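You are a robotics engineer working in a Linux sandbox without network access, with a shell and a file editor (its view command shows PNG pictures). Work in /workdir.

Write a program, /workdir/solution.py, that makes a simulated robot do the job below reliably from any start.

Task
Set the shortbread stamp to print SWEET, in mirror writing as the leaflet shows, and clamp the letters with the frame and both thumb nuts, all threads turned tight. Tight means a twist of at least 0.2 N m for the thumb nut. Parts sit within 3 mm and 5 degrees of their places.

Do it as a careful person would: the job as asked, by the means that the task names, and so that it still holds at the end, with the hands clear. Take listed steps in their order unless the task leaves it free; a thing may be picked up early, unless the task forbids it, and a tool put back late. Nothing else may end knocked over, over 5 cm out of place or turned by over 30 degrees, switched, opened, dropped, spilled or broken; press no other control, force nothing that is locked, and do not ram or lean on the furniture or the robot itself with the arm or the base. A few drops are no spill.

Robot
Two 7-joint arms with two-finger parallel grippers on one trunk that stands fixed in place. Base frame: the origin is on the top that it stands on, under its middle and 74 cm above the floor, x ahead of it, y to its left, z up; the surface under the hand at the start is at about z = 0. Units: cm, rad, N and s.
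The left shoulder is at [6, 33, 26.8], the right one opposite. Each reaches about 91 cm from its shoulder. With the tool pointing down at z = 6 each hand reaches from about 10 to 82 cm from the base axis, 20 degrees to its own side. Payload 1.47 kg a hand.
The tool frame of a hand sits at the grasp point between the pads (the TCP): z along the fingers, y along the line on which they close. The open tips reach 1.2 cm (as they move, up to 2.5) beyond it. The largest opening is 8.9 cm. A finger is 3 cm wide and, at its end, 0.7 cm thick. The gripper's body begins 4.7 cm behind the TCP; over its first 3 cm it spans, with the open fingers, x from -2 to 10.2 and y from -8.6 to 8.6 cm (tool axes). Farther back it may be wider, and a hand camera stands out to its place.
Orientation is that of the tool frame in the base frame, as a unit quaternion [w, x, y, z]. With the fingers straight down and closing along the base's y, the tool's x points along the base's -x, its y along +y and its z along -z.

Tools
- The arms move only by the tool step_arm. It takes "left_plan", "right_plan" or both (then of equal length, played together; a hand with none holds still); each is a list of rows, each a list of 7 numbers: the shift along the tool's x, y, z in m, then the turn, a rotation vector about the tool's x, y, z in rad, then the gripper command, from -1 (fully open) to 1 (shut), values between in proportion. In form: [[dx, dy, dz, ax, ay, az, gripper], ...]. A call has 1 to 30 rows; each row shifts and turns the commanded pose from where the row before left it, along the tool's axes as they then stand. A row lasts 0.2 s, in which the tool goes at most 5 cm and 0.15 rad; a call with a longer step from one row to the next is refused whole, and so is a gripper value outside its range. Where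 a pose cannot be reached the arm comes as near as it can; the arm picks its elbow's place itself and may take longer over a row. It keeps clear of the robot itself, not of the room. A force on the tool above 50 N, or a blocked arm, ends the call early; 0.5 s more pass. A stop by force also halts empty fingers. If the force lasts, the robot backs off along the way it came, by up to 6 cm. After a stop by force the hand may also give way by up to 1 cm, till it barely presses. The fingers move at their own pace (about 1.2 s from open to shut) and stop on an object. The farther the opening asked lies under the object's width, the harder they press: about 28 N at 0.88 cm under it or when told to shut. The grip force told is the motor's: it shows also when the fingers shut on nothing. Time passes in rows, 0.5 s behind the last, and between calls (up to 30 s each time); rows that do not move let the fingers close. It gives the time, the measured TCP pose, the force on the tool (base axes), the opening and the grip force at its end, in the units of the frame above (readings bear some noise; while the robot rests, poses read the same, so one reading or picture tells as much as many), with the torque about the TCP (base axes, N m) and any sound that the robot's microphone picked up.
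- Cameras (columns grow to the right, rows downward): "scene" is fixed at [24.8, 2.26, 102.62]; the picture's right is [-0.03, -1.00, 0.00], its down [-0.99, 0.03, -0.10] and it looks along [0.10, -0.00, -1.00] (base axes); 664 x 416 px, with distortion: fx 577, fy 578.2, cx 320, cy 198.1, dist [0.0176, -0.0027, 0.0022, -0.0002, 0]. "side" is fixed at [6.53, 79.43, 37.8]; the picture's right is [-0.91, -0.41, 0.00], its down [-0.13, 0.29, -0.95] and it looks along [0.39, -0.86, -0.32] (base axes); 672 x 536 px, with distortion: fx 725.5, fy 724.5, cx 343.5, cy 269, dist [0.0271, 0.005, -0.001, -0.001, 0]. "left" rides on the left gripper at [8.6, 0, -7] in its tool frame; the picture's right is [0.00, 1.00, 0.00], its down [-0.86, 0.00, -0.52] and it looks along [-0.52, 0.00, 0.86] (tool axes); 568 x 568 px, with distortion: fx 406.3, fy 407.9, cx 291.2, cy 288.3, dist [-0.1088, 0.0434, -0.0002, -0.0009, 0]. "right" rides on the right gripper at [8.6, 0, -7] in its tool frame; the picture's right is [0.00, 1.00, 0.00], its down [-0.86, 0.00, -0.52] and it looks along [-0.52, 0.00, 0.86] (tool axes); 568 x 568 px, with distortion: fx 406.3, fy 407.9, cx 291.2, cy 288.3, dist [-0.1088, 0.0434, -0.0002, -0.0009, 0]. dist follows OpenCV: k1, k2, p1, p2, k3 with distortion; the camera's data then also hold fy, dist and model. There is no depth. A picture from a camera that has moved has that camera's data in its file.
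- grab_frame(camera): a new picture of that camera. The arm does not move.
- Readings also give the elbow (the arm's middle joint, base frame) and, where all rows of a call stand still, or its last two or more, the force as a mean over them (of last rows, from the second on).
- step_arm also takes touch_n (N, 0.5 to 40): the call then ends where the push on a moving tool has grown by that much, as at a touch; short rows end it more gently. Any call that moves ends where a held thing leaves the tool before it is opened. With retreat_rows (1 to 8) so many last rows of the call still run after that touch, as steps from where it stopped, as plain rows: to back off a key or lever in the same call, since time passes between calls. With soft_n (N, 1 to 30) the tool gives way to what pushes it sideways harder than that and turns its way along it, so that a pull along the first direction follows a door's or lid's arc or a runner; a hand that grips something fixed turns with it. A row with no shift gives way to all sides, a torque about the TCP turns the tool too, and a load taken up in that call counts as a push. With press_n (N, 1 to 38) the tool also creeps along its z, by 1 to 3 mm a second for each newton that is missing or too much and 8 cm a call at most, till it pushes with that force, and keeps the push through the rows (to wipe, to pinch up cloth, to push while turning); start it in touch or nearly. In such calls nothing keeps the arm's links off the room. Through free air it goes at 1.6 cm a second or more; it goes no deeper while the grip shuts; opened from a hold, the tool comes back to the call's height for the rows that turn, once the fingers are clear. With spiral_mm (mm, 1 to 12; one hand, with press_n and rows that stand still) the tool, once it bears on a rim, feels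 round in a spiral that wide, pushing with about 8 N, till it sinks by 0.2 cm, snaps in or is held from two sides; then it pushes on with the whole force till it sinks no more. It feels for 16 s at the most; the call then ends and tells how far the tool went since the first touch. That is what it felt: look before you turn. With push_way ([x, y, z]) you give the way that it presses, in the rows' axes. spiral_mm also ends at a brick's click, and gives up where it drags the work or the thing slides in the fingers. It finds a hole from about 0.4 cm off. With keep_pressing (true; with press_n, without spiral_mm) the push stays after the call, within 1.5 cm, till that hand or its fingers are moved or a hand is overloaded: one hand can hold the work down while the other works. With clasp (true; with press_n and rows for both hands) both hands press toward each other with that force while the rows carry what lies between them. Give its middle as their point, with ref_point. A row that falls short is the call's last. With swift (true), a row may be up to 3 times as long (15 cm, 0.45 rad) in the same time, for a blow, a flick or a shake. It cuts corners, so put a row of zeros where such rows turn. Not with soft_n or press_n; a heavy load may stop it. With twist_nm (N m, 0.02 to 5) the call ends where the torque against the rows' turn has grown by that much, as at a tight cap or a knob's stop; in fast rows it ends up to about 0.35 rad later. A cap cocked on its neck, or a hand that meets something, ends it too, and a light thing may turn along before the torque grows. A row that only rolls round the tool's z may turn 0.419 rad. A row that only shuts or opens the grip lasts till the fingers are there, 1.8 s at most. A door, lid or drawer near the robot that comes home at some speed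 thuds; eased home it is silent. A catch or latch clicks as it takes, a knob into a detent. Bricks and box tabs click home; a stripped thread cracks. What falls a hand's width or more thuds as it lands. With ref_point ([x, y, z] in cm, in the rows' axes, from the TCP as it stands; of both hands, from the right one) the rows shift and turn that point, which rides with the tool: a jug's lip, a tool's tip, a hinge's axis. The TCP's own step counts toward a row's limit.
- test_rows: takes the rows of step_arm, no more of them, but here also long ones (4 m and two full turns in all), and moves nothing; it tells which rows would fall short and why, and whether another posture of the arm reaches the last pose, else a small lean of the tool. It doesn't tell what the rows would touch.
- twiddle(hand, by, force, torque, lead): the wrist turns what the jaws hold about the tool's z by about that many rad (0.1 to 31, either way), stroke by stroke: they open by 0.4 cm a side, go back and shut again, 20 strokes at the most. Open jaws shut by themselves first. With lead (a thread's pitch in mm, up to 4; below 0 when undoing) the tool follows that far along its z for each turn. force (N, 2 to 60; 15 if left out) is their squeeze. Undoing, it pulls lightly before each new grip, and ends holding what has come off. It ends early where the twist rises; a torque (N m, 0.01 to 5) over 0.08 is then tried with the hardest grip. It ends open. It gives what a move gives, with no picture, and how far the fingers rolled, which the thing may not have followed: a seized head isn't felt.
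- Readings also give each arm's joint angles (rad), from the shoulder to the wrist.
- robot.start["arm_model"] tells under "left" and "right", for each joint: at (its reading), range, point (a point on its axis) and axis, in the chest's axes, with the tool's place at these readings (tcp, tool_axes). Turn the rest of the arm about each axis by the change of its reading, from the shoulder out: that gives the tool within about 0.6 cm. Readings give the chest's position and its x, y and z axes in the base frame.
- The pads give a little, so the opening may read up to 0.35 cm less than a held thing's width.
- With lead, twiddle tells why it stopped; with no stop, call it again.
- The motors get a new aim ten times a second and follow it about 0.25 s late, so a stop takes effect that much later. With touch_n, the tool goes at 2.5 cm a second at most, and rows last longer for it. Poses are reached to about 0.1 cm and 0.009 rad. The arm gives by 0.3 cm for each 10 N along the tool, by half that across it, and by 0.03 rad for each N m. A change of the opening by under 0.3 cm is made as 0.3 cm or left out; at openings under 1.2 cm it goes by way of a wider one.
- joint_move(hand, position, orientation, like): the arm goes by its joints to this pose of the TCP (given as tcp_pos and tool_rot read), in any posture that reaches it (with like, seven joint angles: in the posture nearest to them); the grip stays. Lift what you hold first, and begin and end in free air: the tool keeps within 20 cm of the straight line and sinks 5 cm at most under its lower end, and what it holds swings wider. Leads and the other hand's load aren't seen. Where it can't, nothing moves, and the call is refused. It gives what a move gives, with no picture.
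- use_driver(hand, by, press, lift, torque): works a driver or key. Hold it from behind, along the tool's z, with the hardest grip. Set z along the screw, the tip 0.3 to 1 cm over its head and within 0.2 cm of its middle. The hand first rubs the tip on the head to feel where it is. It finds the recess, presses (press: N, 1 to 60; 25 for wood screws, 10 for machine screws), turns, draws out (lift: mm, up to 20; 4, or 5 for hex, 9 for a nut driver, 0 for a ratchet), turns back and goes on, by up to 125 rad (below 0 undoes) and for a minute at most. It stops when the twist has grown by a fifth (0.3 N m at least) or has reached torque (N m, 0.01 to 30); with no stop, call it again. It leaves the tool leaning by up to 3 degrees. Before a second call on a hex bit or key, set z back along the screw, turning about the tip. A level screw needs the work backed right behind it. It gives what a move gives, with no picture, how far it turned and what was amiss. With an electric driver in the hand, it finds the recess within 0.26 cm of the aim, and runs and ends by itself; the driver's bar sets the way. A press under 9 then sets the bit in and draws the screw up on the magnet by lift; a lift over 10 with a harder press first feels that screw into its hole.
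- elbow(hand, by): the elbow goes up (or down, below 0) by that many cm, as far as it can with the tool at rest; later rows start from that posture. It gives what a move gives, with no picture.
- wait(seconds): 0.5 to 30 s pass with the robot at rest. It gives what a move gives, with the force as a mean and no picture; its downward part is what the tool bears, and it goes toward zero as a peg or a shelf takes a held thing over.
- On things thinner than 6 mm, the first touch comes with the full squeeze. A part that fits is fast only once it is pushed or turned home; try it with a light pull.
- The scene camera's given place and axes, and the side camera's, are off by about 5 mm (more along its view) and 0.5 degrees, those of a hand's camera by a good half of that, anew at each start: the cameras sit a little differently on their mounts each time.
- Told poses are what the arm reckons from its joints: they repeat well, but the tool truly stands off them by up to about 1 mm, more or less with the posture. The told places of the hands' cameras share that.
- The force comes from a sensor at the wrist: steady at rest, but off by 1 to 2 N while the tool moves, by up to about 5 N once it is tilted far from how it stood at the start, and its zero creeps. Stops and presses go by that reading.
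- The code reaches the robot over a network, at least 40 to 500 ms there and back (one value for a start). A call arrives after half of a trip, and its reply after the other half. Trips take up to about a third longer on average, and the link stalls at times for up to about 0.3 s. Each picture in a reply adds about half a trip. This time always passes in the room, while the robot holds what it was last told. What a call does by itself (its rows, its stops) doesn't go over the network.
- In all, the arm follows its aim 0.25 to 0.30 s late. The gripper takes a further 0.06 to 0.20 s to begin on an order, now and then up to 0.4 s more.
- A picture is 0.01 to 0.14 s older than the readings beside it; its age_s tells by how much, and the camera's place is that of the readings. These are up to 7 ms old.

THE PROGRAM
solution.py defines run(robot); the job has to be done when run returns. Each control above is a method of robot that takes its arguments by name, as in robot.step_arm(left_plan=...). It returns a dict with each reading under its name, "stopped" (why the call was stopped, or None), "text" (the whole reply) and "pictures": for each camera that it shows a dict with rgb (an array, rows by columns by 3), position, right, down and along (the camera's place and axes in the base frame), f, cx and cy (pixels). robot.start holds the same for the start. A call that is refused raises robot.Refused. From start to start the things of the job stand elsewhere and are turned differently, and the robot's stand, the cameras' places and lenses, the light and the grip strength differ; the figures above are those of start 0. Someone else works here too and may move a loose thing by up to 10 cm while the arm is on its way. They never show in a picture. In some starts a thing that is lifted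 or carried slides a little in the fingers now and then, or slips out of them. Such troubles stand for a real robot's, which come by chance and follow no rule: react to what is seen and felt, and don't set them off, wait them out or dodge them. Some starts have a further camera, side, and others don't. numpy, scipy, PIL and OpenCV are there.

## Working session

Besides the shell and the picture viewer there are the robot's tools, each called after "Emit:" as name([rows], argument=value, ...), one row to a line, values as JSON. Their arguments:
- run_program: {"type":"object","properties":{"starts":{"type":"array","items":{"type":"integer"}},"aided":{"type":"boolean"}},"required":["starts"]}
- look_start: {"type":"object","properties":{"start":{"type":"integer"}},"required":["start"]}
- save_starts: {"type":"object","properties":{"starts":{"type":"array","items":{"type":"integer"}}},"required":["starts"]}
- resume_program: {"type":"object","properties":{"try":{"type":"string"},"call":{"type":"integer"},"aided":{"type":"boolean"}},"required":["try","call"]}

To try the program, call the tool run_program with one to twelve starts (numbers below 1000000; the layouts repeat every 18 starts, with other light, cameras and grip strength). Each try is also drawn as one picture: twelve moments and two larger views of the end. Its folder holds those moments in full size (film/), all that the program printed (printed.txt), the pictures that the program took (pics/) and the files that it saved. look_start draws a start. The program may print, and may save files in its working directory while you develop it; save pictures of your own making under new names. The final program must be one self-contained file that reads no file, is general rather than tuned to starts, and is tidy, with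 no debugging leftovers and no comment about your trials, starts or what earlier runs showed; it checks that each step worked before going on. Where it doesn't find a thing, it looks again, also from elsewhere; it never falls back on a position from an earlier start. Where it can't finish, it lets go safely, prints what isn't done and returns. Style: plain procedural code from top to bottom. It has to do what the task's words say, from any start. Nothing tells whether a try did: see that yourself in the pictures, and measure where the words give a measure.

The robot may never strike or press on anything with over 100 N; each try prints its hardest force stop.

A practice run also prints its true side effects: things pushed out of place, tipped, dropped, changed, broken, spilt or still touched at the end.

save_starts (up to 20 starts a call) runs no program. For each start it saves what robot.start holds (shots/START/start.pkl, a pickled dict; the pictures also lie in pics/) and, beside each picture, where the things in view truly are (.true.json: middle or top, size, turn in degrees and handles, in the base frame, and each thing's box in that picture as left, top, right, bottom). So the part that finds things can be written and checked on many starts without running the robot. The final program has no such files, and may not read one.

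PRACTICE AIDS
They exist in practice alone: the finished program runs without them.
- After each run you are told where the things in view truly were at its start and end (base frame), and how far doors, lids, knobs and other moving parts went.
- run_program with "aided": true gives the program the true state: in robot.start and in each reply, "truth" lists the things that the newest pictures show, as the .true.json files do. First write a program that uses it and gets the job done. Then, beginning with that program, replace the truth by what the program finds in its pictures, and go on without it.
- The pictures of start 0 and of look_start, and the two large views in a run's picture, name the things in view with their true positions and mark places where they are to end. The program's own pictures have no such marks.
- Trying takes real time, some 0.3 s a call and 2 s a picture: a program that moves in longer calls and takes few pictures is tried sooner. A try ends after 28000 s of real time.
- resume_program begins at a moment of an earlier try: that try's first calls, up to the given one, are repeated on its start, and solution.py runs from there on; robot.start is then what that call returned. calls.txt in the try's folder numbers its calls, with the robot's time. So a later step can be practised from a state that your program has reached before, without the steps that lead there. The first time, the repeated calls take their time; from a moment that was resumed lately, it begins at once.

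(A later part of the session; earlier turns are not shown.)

```bash
cd /workdir && wc -l src/*.py && cat src/p1_shapes.py src/p2_vision.py
```

```text
  269 src/p1_shapes.py
  365 src/p2_vision.py
  342 src/p3_motion.py
  424 src/p4_finding.py
  396 src/p5_handling.py
  386 src/p6_job.py
 2182 total
"""Set a shortbread stamp to print SWEET and clamp the letters.

Every part is found by fitting its known shape to the hand cameras' pictures.
The block is laid flat on a free spot, the tiles go into its pockets in the
leaflet's order, the frame goes over them and both thumb nuts are turned tight
while the other hand holds the block.

Lengths are in cm, angles in rad. A pose is a 4 x 4 matrix. A box is the 4 x 4
matrix that maps the cube [-1, 1]^3 onto it. A thing is a dict with its kind
and its pose; a view is a picture with the pose of its camera.
"""
import itertools

import cv2
import numpy as np
from scipy.spatial.transform import Rotation

HANDS = ("left", "right")
OTHER = {"left": "right", "right": "left"}
WORD = "SWEET"

# All that is known about the robot and the things; filled in by run().
NOW = {}


class Setback(Exception):
    """A step did not work out and has to be begun again."""


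# ------------------------------------------------------------------ geometry

CUBE = np.array([(*corner, 1.0) for corner in itertools.product((-1, 1), repeat=3)]).T
FINGERS_DOWN = np.diag([-1.0, 1.0, -1.0, 1.0])


def shift(x=0.0, y=0.0, z=0.0):
    pose = np.eye(4)
    pose[:3, 3] = x, y, z
    return pose


def turn(x=0.0, y=0.0, z=0.0):
    """The pose that turns by the rotation vector (x, y, z)."""
    pose = np.eye(4)
    pose[:3, :3] = cv2.Rodrigues(np.array([x, y, z], float))[0]
    return pose


def nudge(step):
    """The pose of six numbers: a shift and a rotation vector."""
    pose = turn(*step[3:])
    pose[:3, 3] = step[:3]
    return pose


def inverse(pose):
    return np.linalg.inv(pose)


def offset(first, second):
    """The six numbers that lead from one pose to another, in the first one's axes."""
    between = inverse(first) @ second
    return np.r_[between[:3, 3], Rotation.from_matrix(between[:3, :3]).as_rotvec()]


def carry(pose, points):
    return np.asarray(points, float) @ pose[:3, :3].T + pose[:3, 3]


def length(vectors):
    return np.linalg.norm(vectors, axis=-1)


def heading(pose):
    return np.arctan2(pose[1, 0], pose[0, 0])


def lean(pose):
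    """The angle between a pose's z axis and the vertical."""
    return np.arccos(np.clip(pose[2, 2], -1, 1))


def levelled(pose):
    return shift(*pose[:3, 3]) @ turn(z=heading(pose))


def wrap(angle):
    return (angle + np.pi) % (2 * np.pi) - np.pi


def angles(count):
    return np.arange(count) * 2 * np.pi / count


def box(x, y, z):
    """The box that spans these three ranges; a single number stands for plus and minus it."""
    spans = np.array([(-span, span) if np.isscalar(span) else span for span in (x, y, z)], float)
    result = np.diag([*np.abs(spans[:, 1] - spans[:, 0]) / 2, 1.0])
    result[:3, 3] = spans.mean(axis=1)
    return result


def corners(boxes):
    return (boxes @ CUBE)[:, :3].transpose(0, 2, 1)


def in_box_units(boxes, points):
    back = inverse(boxes)
    return points @ back[:, :3, :3].transpose(0, 2, 1) + back[:, None, :3, 3]


def hidden(boxes, eye, points):
    """For each point, whether a box stands between it and the eye."""
    start = in_box_units(boxes, points)
    way = in_box_units(boxes, eye[None]) - start + 1e-9
    low, high = (-1 - start) / way, (1 - start) / way
    enter = np.maximum(np.minimum(low, high).max(axis=2), 0)
    leave = np.minimum(np.maximum(low, high).min(axis=2), 1)
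    return ((leave - enter) * length(points - eye) > 0.02).any(axis=0)


def distances(boxes, points):
    """The distance of each point from the nearest box; below zero inside one."""
    half = np.linalg.norm(boxes[:, :3, :3], axis=1)[:, None]
    beyond = (np.abs(in_box_units(boxes, points)) - 1) * half
    return (length(np.maximum(beyond, 0)) + np.minimum(beyond.max(axis=2), 0)).min(axis=0)


# -------------------------------------------------------------------- shapes
# A tile's and a nut's origin is its middle; that of the block, the frame and
# the board is the middle of the top face. A letter stands upright along y.

BOARD_TOP = 0.8
BLOCK_HEIGHT = 2.4
POCKET_PITCH = 1.95
POCKET_DEPTH = 0.8
STUD_X = 7.8
STUD_HEIGHT = 1.5
THREAD_PITCH = 0.1
FRAME_HEIGHT = 0.5
NUT_RADIUS = 1.2
NUT_HALF = 0.55
TILE_HALF = 1.4
FOOT_TOP = -0.6
BODY_TOP = 1.08

STROKES = {
    "S": [[(-0.5, 0.35), (-0.2, 0.6), (0.2, 0.6), (0.5, 0.33), (0.3, 0.08),
           (-0.3, -0.08), (-0.5, -0.33), (-0.2, -0.6), (0.2, -0.6), (0.5, -0.35)]],
    "W": [[(-0.5, 0.6), (-0.27, -0.6), (0, 0.25), (0.27, -0.6), (0.5, 0.6)]],
    "E": [[(-0.42, 0.6), (0.42, 0.6), (0.42, -0.6), (-0.42, -0.6)], [(0.42, 0), (-0.25, 0)]],
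    "T": [[(-0.5, 0.6), (0.5, 0.6)], [(0, 0.6), (0, -0.6)]],
    "A": [[(-0.5, -0.6), (0, 0.6), (0.5, -0.6)], [(-0.3, -0.2), (0.3, -0.2)]],
    "L": [[(0.4, 0.6), (0.4, -0.6), (-0.45, -0.6)]],
}
COLOUR = {"S": "red", "W": "blue", "E": "yellow", "T": "green",
          "A": "orange", "L": "purple", "nut": "yellow"}


def tile_boxes(letter):
    """A tile's foot, its body and the strokes of its mirrored letter, less their round edges."""
    boxes = [box(0.76, 1.16, (-1.36, FOOT_TOP)), box(0.76, 0.85, (FOOT_TOP, BODY_TOP))]
    for stroke in STROKES[letter]:
        for (x0, y0), (x1, y1) in zip(stroke, stroke[1:]):
            place = shift((x0 + x1) / 2, (y0 + y1) / 2) @ turn(z=np.arctan2(y1 - y0, x1 - x0))
            half = np.hypot(x1 - x0, y1 - y0) / 2 + 0.04
            boxes.append(place @ box(half, 0.1, (BODY_TOP, 1.33)))
    return np.array(boxes)


BOXES = {letter: tile_boxes(letter) for letter in STROKES}
BOXES["nut"] = np.array([turn(z=angle) @ box(1.14, 0.47, NUT_HALF) for angle in angles(8)[:4]])
BOXES["block"] = np.array([box(9.5, 2.5, (-BLOCK_HEIGHT, 0))]
                          + [shift(x) @ box(0.3, 0.3, (0, STUD_HEIGHT)) for x in (-STUD_X, STUD_X)])
BOXES["frame"] = np.array([box(9.5, 2.2, (-FRAME_HEIGHT, 0))])
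BOXES["board"] = np.array([box(33, 8, (-BOARD_TOP, 0))]
                          + [shift(x, 4.25) @ box(0.4, 3.2, (0, 1.2)) for x in (15.8, 27.2)])
# The leaflet leans back from the board's far edge on a stand, in front of a wall.
SHEET = shift(0, 7.8, -BOARD_TOP) @ turn(x=np.pi / 3)
LEAFLET = np.array([SHEET @ box(21, (0, 30.7), (-9, 0))])
DRAWINGS = np.array([SHEET @ box(21, (3.2, 30.7), 0.1)])
WALL = np.array([box(200, (29, 60), 100)])


def finger_reach(gap):
    """How far the finger tips stand beyond the TCP; they swing on 5.5 cm links."""
    return np.sqrt(5.5 ** 2 - (gap / 2 - 0.894) ** 2) - 2.97


def finger_boxes(gap):
    """Tip plate, rib and link of both fingers, in the tool frame."""
    tip, inner = finger_reach(gap), gap / 2
    one = [box(1.6, (inner, inner + 0.7), (tip - 4.1, tip)),
           box(0.9, (inner + 0.7, inner + 1.4), (tip - 4.1, tip - 1.05)),
           box(1.5, (inner + 0.1, inner + 1.9), (tip - 7.5, tip - 4.1)),
           box(1.5, (inner + 1.9, inner + 5.2), (tip - 8.5, tip - 5.3))]
    return np.array(one + [np.diag([1.0, -1, 1, 1]) @ part for part in one])


def line(start, end, count, bright=(0, 0, 0)):
    """Samples of an edge: each row holds a point, the edge's way and its brighter side."""
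    start, end = np.array(start, float), np.array(end, float)
    way = (end - start) / length(end - start)
    return np.array([[*(start + share * (end - start)), *way, *bright]
                     for share in (np.arange(count) + 1) / (count + 1)])


def rim(x, y, z, spacing, at=0.0, bright_outside=0):
    """Samples of a level rectangle with half sides x and y, centred on (at, 0)."""
    sides = []
    for sign in (-1, 1):
        bright = sign * bright_outside
        sides.append(line((at - x, sign * y, z), (at + x, sign * y, z),
                          int(2 * x / spacing), (0, bright, 0)))
        sides.append(line((at + sign * x, -y, z), (at + sign * x, y, z),
                          int(2 * y / spacing), (bright, 0, 0)))
    return np.vstack(sides)


def ring(radius, z, count, at=0.0, bright_outside=0):
    """Samples of a level circle centred on (at, 0)."""
    return np.array([[at + radius * c, radius * s, z, -s, c, 0,
                      bright_outside * c, bright_outside * s, 0]
                     for c, s in zip(np.cos(angles(count)), np.sin(angles(count)))])


def moved_edges(pose, edges):
    return np.hstack([carry(pose, edges[:, :3]),
                      edges[:, 3:6] @ pose[:3, :3].T, edges[:, 6:] @ pose[:3, :3].T])


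def tile_edges():
    edges = [rim(0.78, 1.18, -1.38, 0.12), rim(0.78, 0.88, BODY_TOP, 0.12)]
    for x, y in itertools.product((-0.78, 0.78), (-1, 1)):
        edges.append(line((x, 1.18 * y, -1.38), (x, 1.18 * y, FOOT_TOP), 4))
        edges.append(line((x, 0.88 * y, FOOT_TOP), (x, 0.88 * y, BODY_TOP), 10))
        edges.append(line((x, 1.18 * y, FOOT_TOP), (0, 1.18 * y, FOOT_TOP), 5))
    return np.vstack(edges)


def finger_edges(gap):
    """The straight parts of the fingers' outline as the hand's own camera sees them."""
    tip, edges = finger_reach(gap), []
    for side in (-1, 1):
        pad, back, rib = (side * (gap / 2 + out) for out in (0.015, 0.71, 1.41))
        edges += [line((-1.5, pad, tip - 0.5), (-1.5, pad, tip - 3.5), 24, (0, -side, 0)),
                  line((-1.2, pad, tip - 0.1), (1.2, pad, tip - 0.1), 20, (0, -side, 0)),
                  line((1.58, back, tip - 0.3), (1.58, back, tip - 1.5), 12, (0, side, 0)),
                  line((0.77, rib, tip - 1.4), (0.77, rib, tip - 2.9), 14, (0, side, 0)),
                  line((1.48, pad + side * 0.3, tip - 0.115),
                       (1.48, pad + side * 0.65, tip - 0.115), 8, (1, 0, 1))]
    return np.vstack(edges)


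POCKET_X = [(2 - index) * POCKET_PITCH for index in range(len(WORD))]
EDGES = {letter: tile_edges() for letter in STROKES}
EDGES["nut"] = np.vstack([ring(NUT_RADIUS, NUT_HALF, 72), ring(0.31, NUT_HALF, 24, 0, 1)])
EDGES["block"] = np.vstack([rim(9.5, 2.5, 0, 0.3)]
                           + [rim(0.85, 1.25, 0, 0.2, x, 1) for x in POCKET_X])
EDGES["frame"] = np.vstack([rim(9.5, 2.2, 0, 0.3), rim(4.84, 0.985, 0, 0.2)]
                           + [ring(0.37, 0, 12, x) for x in (-STUD_X, STUD_X)])
EDGES["board"] = rim(33, 8, 0, 0.6)

FRAME_SEAT = shift(z=FRAME_HEIGHT)
# The leaflet's steps: each part with its seat in the block's axes. Seen from
# above, the word runs from right to left.
STEPS = ([(letter, shift(x, 0, TILE_HALF - POCKET_DEPTH)) for letter, x in zip(WORD, POCKET_X)]
         + [("frame", FRAME_SEAT)]
         + [("nut", shift(x, 0, FRAME_HEIGHT + NUT_HALF)) for x in (STUD_X, -STUD_X)])


# ------------------------------------------------------------------ pictures

# Typical (log red/green, log blue/green) of each colour, once the cast is taken out.
CHROMA = {
    "teal": [(-0.38, -0.04)],
    "wood": [(0.25, -0.37), (0.3, -0.45)],
    "grey": [(0.04, -0.04), (0.0, -0.19)],
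    "red": [(0.85, -0.12), (1.05, -0.3), (0.7, -0.2)],
    "blue": [(-0.5, 0.4), (-0.2, 0.32), (-0.05, 0.19)],
    "yellow": [(0.26, -0.9), (0.33, -1.25), (0.13, -0.66)],
    "green": [(-0.58, -0.52), (-0.35, -0.68), (-0.19, -0.56), (-0.38, -0.38)],
    "orange": [(0.56, -0.58), (0.68, -0.78)],
    "purple": [(0.35, 0.55), (0.2, 0.42)],
}


def chroma_of(rgb):
    logs = np.log(cv2.GaussianBlur(rgb.astype(np.float32), (0, 0), 0.7) + 6)
    return logs[..., ::2] - logs[..., 1:2]


def colour_cast(picture):
    """How a camera shifts the colours, judged by the wooden top."""
    away = chroma_of(picture["rgb"])[::3, ::3].reshape(-1, 2) - CHROMA["wood"][0]
    cast = np.zeros(2)
    for radius in (0.2, 0.12, 0.08):
        near = length(away - cast) < radius
        if near.sum() > 300:
            cast = np.median(away[near], axis=0)
    return cast


def told_pose(picture):
    pose = shift(*picture["position"])
    axes = np.array([picture["right"], picture["down"], picture["along"]]).T
    pose[:3, :3] = Rotation.from_matrix(axes).as_matrix()
    return pose


def make_view(picture, pose, cast):
    """A picture with its camera's pose and, per colour, how much each pixel is of it."""
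    chroma = chroma_of(picture["rgb"]) - np.float32(cast)
    away = {name: np.min([length(chroma - np.float32(one)) for one in typical], axis=0)
            for name, typical in CHROMA.items()}
    nearest, second = np.sort(list(away.values()), axis=0)[:2]
    masks = {name: np.clip(0.5 + (np.where(own > nearest, nearest, second) - own) / 0.25, 0, 1)
             for name, own in away.items()}
    return {"pose": pose, "back": inverse(pose), "masks": masks,
            "rgb": cv2.GaussianBlur(picture["rgb"].astype(np.float32), (0, 0), 0.6),
            "focal": np.array([picture["f"], picture.get("fy", picture["f"])]),
            "centre": np.array([picture["cx"], picture["cy"]]),
            "dist": np.array(picture.get("dist", np.zeros(5)), float),
            "size": np.array(nearest.shape[::-1]), "free": np.ones_like(nearest)}


def project(view, points):
    """Pixels of points; those behind or far beside the camera land far outside."""
    local = carry(view["back"], points)
    plane = np.clip(local[..., :2] / np.maximum(local[..., 2:], 0.5), -8, 8)
    x, y = plane[..., 0], plane[..., 1]
    k1, k2, p1, p2, k3 = view["dist"]
    r2 = np.minimum(x * x + y * y, 1.5)
    radial = 1 + r2 * (k1 + r2 * (k2 + r2 * k3))
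    bent = np.stack([x * radial + 2 * p1 * x * y + p2 * (r2 + 2 * x * x),
                     y * radial + p1 * (r2 + 2 * y * y) + 2 * p2 * x * y], axis=-1)
    return bent * view["focal"] + view["centre"]


def at_height(view, pixel, z):
    """The point at height z that is seen at this pixel."""
    (fx, fy), (cx, cy) = view["focal"], view["centre"]
    lens = np.array([[fx, 0, cx], [0, fy, cy], [0, 0, 1]])
    x, y = cv2.undistortPoints(np.array([[pixel]], float), lens, view["dist"]).ravel()
    eye, way = view["pose"][:3, 3], view["pose"][:3, :3] @ (x, y, 1)
    return eye + way * (z - eye[2]) / min(way[2], -0.05)


def read(image, pixels, how=cv2.INTER_LINEAR):
    """An image's values at a list or a grid of pixels; zero outside it."""
    grid = np.float32(pixels if pixels.ndim == 3 else pixels[None])
    values = cv2.remap(image, grid, None, how)
    return values if pixels.ndim == 3 else values[0]


def paint(canvas, solids, value):
    """Fill the convex outline of each group of pixels."""
    for pixels in np.int32(np.round(np.asarray(solids) * 16)):
        cv2.fillConvexPoly(canvas, cv2.convexHull(pixels), value, cv2.LINE_8, 4)


def covered(view, boxes, grow):
    """The mask of these boxes in a view, grown by so many pixels."""
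    canvas = np.zeros(view["free"].shape, np.uint8)
    paint(canvas, project(view, corners(boxes)), 1)
    return np.float32(cv2.dilate(canvas, np.ones((2 * grow + 1, 2 * grow + 1), np.uint8)))


# ----------------------------------------------------- fitting shapes by edges

def find_edges(view, edges, pose, blockers, reach):
    """Look for each visible edge sample within reach pixels to either side.

    Gives how far off each is found, whether it is found at all, and how its
    pixel moves with the six numbers of a nudge of the pose.
    """
    points = carry(pose, edges[:, :3])
    pixels = project(view, points)
    seen = (read(view["free"], pixels) > 0.99) & ((pixels > 5) & (pixels < view["size"] - 6)).all(1)
    if len(blockers):
        seen &= ~hidden(blockers, view["pose"][:3, 3], points)
    if not seen.any():
        return np.zeros(0), np.zeros(0, bool), np.zeros((0, 6))
    edges, points, pixels = edges[seen], points[seen], pixels[seen]
    slope = (project(view, points[:, None] + 0.01 * pose[:3, :3].T) - pixels[:, None]) / 0.01
    along = np.einsum("na,nap->np", edges[:, 3:6], slope)
    along /= length(along)[:, None] + 1e-9
    across = along[:, ::-1] * (-1, 1)
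    pull = np.einsum("nap,np->na", slope, across)

    steps = np.arange(-reach - 1, reach + 1.1, 0.5)
    path = pixels[:, None] + steps[:, None] * across[:, None]
    profile = sum(read(view["rgb"], np.clip(path + side * along[:, None], 2, view["size"] - 3),
                       cv2.INTER_CUBIC) for side in (-1, 0, 1)) / 3
    change = profile[:, 2:] - profile[:, :-2]
    brighter = np.sign((pull * edges[:, 6:]).sum(axis=1))[:, None]
    strength = length(change)
    before, here, after = strength[:, :-2], strength[:, 1:-1], strength[:, 2:]
    peak = (here >= before) & (here >= after) & (change[:, 1:-1].sum(axis=2) * brighter >= 0)
    merit = peak * np.minimum(here, 25) * np.exp(-0.5 * (steps[2:-2] / reach) ** 2)
    best = np.arange(len(merit)), merit.argmax(axis=1)
    fine = (before - after)[best] / (2 * (before - 2 * here + after)[best] - 1e-6)
    miss = steps[2:-2][best[1]] + 0.5 * np.clip(fine, -1, 1)
    found = peak[best] & (here[best] > 3.5)
    return miss, found, np.hstack([pull, np.cross(edges[:, :3], pull)])


def fit_edges(views, edges, own_boxes, pose, slack, reaches, blockers=()):
    """Move a pose until its edges lie on those in the pictures.

    slack tells how far it may be off in each of its six numbers. Gives the pose,
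    the share of the visible edge samples that fit, and how many those are.
    """
    start = pose
    for reach in reaches:
        solids = np.array([*(pose @ part for part in own_boxes), *blockers])
        results = [find_edges(view, edges, pose, solids, reach) for view in views]
        miss, found, jacobian = (np.concatenate(part) for part in zip(*results))
        prior = np.diag((reach / 2 / np.array(slack)) ** 2)
        step, gone = np.zeros(6), offset(start, pose)
        for width in (1.0, 0.6, 0.4, 0.25, 0.25):
            weight = found / (1 + ((miss - jacobian @ step) / (width * reach)) ** 2) ** 2
            step = np.linalg.solve(jacobian.T * weight @ jacobian + prior,
                                   jacobian.T @ (weight * miss) - prior @ gone)
        pose = pose @ nudge(step)
    good = int((found & (np.abs(miss - jacobian @ step) < 0.9)).sum())
    return pose, good / max(len(miss), 1), good


def calibrate(picture, told, gap):
    """The true pose of a hand's camera in the tool frame, from where it sees the fingers."""
    view = make_view(picture, np.eye(4), (0, 0))
    edges = moved_edges(inverse(told), finger_edges(gap))
    slack = (0.5, 0.5, 0.5, 0.005, 0.005, 0.005)
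    aside, fits = np.linspace(-1.05, 1.05, 7), []
    for start in sorted(itertools.product(aside, aside, (-1, 0, 1)), key=length):
        fits.append(fit_edges([view], edges, (), shift(*start), slack, (16, 8, 4, 2, 2)))
        pose, share, _ = max(fits, key=lambda fit: fit[2])
        if len(fits) >= 9 and share > 0.93:
            break
    return told @ inverse(pose), share


# -------------------------------------------- fitting tiles and nuts by colour

NUT_RINGS = np.array([ring(radius, z, 16)[:, :3] for radius, z in
                      ((NUT_RADIUS, NUT_HALF), (0.31, NUT_HALF), (NUT_RADIUS + 0.02, -NUT_HALF))])
# The ways in which a tile can rest on a level top: upright, on its four sides, on its letter.
RESTS = [np.eye(4), turn(y=np.pi / 2), turn(y=-np.pi / 2),
         turn(x=1.75), turn(x=-1.75), turn(x=np.pi)]
# Half way between those, as it may lean on something.
LEANINGS = [turn(*np.roll((angle + np.pi / 4, 0, 0), axis)) for axis in (0, 1) for angle in angles(4)]
ANY_WAY = np.eye(6)
ON_THE_LEVEL = ANY_WAY[[0, 1, 5]]
LAYERS = (255 * np.eye(4)).tolist()


def over(plate, point, margin=0.0):
    """Whether a point lies within the outline of the block or the frame."""
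    return (np.abs(carry(inverse(plate["pose"]), point)[:2]) < np.add((9.5, 2.5), margin)).all()


def cut_out(view, colour, point, others):
    """The part of a view around a point: its tones, its mask of a colour, and which pixels count.

    Pixels that the fingers or other things may cover do not.
    """
    scale = view["focal"][0] / max(carry(view["back"], point)[2], 5.0)
    pitch = max(1.0, scale / 16)
    side = int(5.6 * scale / pitch)
    origin = project(view, point) - pitch * side / 2
    grid = origin + pitch * np.stack(np.meshgrid(np.arange(side), np.arange(side)), axis=-1)
    mask = read(view["masks"][colour], grid)
    tones = np.log(read(view["rgb"], grid).mean(axis=2) + 10)
    patch = {"view": view, "origin": origin, "pitch": pitch, "mask": mask, "tones": tones,
             "counts": read(view["free"], grid), "sunk to": -np.inf}
    for other in others:
        if other["kind"] in COLOUR:
            if length(other["pose"][:3, 3] - point) > 8:
                continue
            cover = draw(patch, other["kind"], other["pose"]).sum(axis=2).clip(0, 1)
        elif over(other, point):
            if other["kind"] == "block" or "seat" in other:
                patch["sunk to"] = max(patch["sunk to"], other["pose"][2, 3])
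            continue
        else:
            cover = read(covered(view, other["pose"] @ BOXES[other["kind"]], 0), grid)
        cover = cv2.dilate(cover, np.ones((3, 3)))
        patch["counts"] *= 1 - (cover if COLOUR.get(other["kind"]) == colour else cover * (1 - mask))
    return patch


def draw(patch, kind, pose):
    """A thing as a patch would show it, in four layers.

    Three hold its coloured faces, by their direction. The last holds what may be
    of any colour: a tile's letter, or a nut's shiny side.
    """
    view, side = patch["view"], len(patch["mask"])
    canvas = np.zeros((4 * side, 4 * side, 4), np.uint8)
    eye = carry(inverse(pose), view["pose"][:3, 3])
    if kind == "nut":
        points = carry(pose, NUT_RINGS * (1, 1, np.sign(eye[2])))
    else:
        points = corners(pose @ BOXES[kind])
    points[..., 2] = np.maximum(points[..., 2], patch["sunk to"])
    solids = (project(view, points) - patch["origin"]) / patch["pitch"] * 4 + 1.5
    if kind == "nut":
        shapes = [(np.vstack(solids[::2]), 3), (solids[0], 2), (solids[1], 0)]
    else:
        shapes = [(solid[CUBE[axis] * (eye[axis] + 1e-9) > 0], axis)
                  for solid in solids[:2] for axis in np.argsort(np.abs(eye))]
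        shapes += [(stroke, 3) for stroke in solids[2:]]
        if eye[2] < 0:
            shapes = shapes[6:] + shapes[3:6] + shapes[:3]
    for pixels, layer in shapes:
        paint(canvas, [pixels], LAYERS[layer])
    return np.float32(cv2.resize(canvas, (side, side), interpolation=cv2.INTER_AREA)) / 255


def coloured_part(patch, kind, pose):
    """Per pixel of a patch, how surely a thing at this pose shows its colour there."""
    return draw(patch, kind, pose) @ np.float32((1, 1, 1, 0.3 * (kind == "nut")))


def compare(patch, kind, pose):
    """Per pixel: how the drawn outline misses the colour, and how the tones vary within a face."""
    layers = cv2.GaussianBlur(draw(patch, kind, pose), (0, 0), 0.8)
    whole = layers.sum(axis=2)
    near = cv2.dilate(whole, np.ones((7, 7))) * patch["counts"]
    # The side of a nut that stands on its rim mirrors less of the ground.
    unsure = layers[..., 3] * (0.5 + 0.5 * abs(pose[2, 2]) if kind == "nut" else 1)
    outline = (whole - unsure - patch["mask"] * (1 - unsure)) * near
    # Blur lets a colour's mask grow or shrink a little all round.
    border = 4 * whole * (1 - whole) * near
    outline -= border * np.clip((border * outline).sum() / ((border ** 2).sum() + 1), -0.4, 0.3)
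    inside = patch["counts"] * np.clip(5 * whole - 4, 0, 1)
    faces, tones = (layers * inside[..., None]).reshape(-1, 4), (patch["tones"] * inside).ravel()
    even = faces @ np.linalg.solve(faces.T @ faces + 0.01 * np.eye(4), faces.T @ tones)
    shading = 1.5 * (even - tones).reshape(inside.shape)
    return np.dstack([outline, shading]), (whole * patch["counts"]).sum()


def differences(patches, kind, pose, blur):
    return np.concatenate([cv2.GaussianBlur(compare(patch, kind, pose)[0], (0, 0), blur).ravel()
                           for patch in patches])


def misfit(patches, kind, pose):
    """How badly a thing at this pose explains the patches: 0 is perfect, 1 not at all."""
    errors, areas = zip(*(compare(patch, kind, pose) for patch in patches))
    return (1 + sum((error ** 2).sum() for error in errors)) / (1 + sum(areas))


def fit_colour(patches, kind, pose, ways, blurs=(1.5, 1.5, 1.0, 1.0, 0.5)):
    """Move a pose until the drawn thing matches the patches.

    ways lists the shifts and turns that are allowed, each as six numbers in base axes.
    """
    for blur in blurs:
        probes = 0.04 * np.hstack([ways[:, :3] @ pose[:3, :3], ways[:, 3:] @ pose[:3, :3]])
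        error = differences(patches, kind, pose, blur)
        jacobian = np.array([differences(patches, kind, pose @ nudge(probe), blur)
                             - differences(patches, kind, pose @ nudge(-probe), blur)
                             for probe in probes]).T / 2
        step = np.linalg.solve(jacobian.T @ jacobian + 0.03 * np.eye(len(ways)), -jacobian.T @ error)
        pose = pose @ nudge(step @ probes)
    return pose


def underside(kind, pose):
    """The height of a thing's lowest point."""
    return corners(pose @ BOXES[kind])[..., 2].min()


def guesses(patch, kind, point, floors, may_lean):
    """Poses in which the thing may lie near a point, each slid onto the patch's colour."""
    if kind == "nut":
        tilts = (np.pi / 2, 1.0, 0.4) if may_lean or len(floors) > 1 else (np.pi / 2,)
        attitudes = [np.eye(4)] + [turn(z=angle) @ turn(x=tilt) for angle in angles(8) for tilt in tilts]
    else:
        attitudes = [turn(z=angle) @ rest for rest in RESTS + LEANINGS * may_lean for angle in angles(20)]
    floors = np.unique(np.maximum(floors, patch["sunk to"] - POCKET_DEPTH * (kind != "nut")))
    view, margin = patch["view"], len(patch["mask"]) // 5
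    seen = np.pad((2 * patch["mask"] - 1) * patch["counts"], margin)
    poses = []
    for attitude in attitudes:
        height = -underside(kind, attitude)
        pose = shift(*at_height(view, project(view, point), floors[0] + height)) @ attitude
        match = cv2.matchTemplate(seen, coloured_part(patch, kind, pose), cv2.TM_CCORR)
        slide = np.array(cv2.minMaxLoc(cv2.GaussianBlur(match, (0, 0), 1.5))[3]) - margin
        pixel = project(view, point) + slide * patch["pitch"]
        poses += [shift(*at_height(view, pixel, floor + height)) @ attitude for floor in floors]
    return poses


def doubt(fit):
    """A fit's misfit; more for a tilted nut, whose side fits much, and for a letter that is already set."""
    if fit["kind"] == "nut":
        return fit["misfit"] + 0.08 * lean(fit["pose"])
    count = sum(part["kind"] == fit["kind"] for part in seated())
    return fit["misfit"] + 0.15 * (0 < WORD.count(fit["kind"]) == count)


def identify(views, colour, point, floors, others, hints=()):
    """The tile or nut of this colour near a point, resting about at one of these heights.

    hints are things that it may well be.
    """
    patches = [cut_out(view, colour, point, others) for view in views]
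    ways = ANY_WAY if len(views) > 1 else ON_THE_LEVEL
    may_lean = len(views) > 1 and NOW["failures"] > 0
    fits = []
    for kind in (kind for kind in COLOUR if COLOUR[kind] == colour):
        starts = []
        for pose in sorted(guesses(patches[0], kind, point, floors, may_lean),
                           key=lambda pose: misfit(patches, kind, pose)):
            if all(length(offset(pose, other)[3:]) > 0.35 for other in starts):
                starts.append(pose)
            if len(starts) == (3 if kind == "nut" else 8):
                break
        for pose in starts + [hint["pose"] for hint in hints if hint["kind"] == kind]:
            pose = fit_colour(patches, kind, pose, ways)
            if kind == "nut":
                twins = [pose if pose[2, 2] > 0 else pose @ turn(x=np.pi)]
            else:
                twins = [pose, pose @ turn(z=np.pi)]
            fits += [{"kind": kind, "pose": twin, "misfit": misfit(patches, kind, twin)}
                     for twin in twins]
    fits.sort(key=doubt)
    for fit in fits[:3]:
        fit["pose"] = fit_colour(patches, fit["kind"], fit["pose"], ways, (1.0, 0.5, 0.5))
        fit["misfit"] = misfit(patches, fit["kind"], fit["pose"])
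    return min(fits[:3], key=doubt)
```

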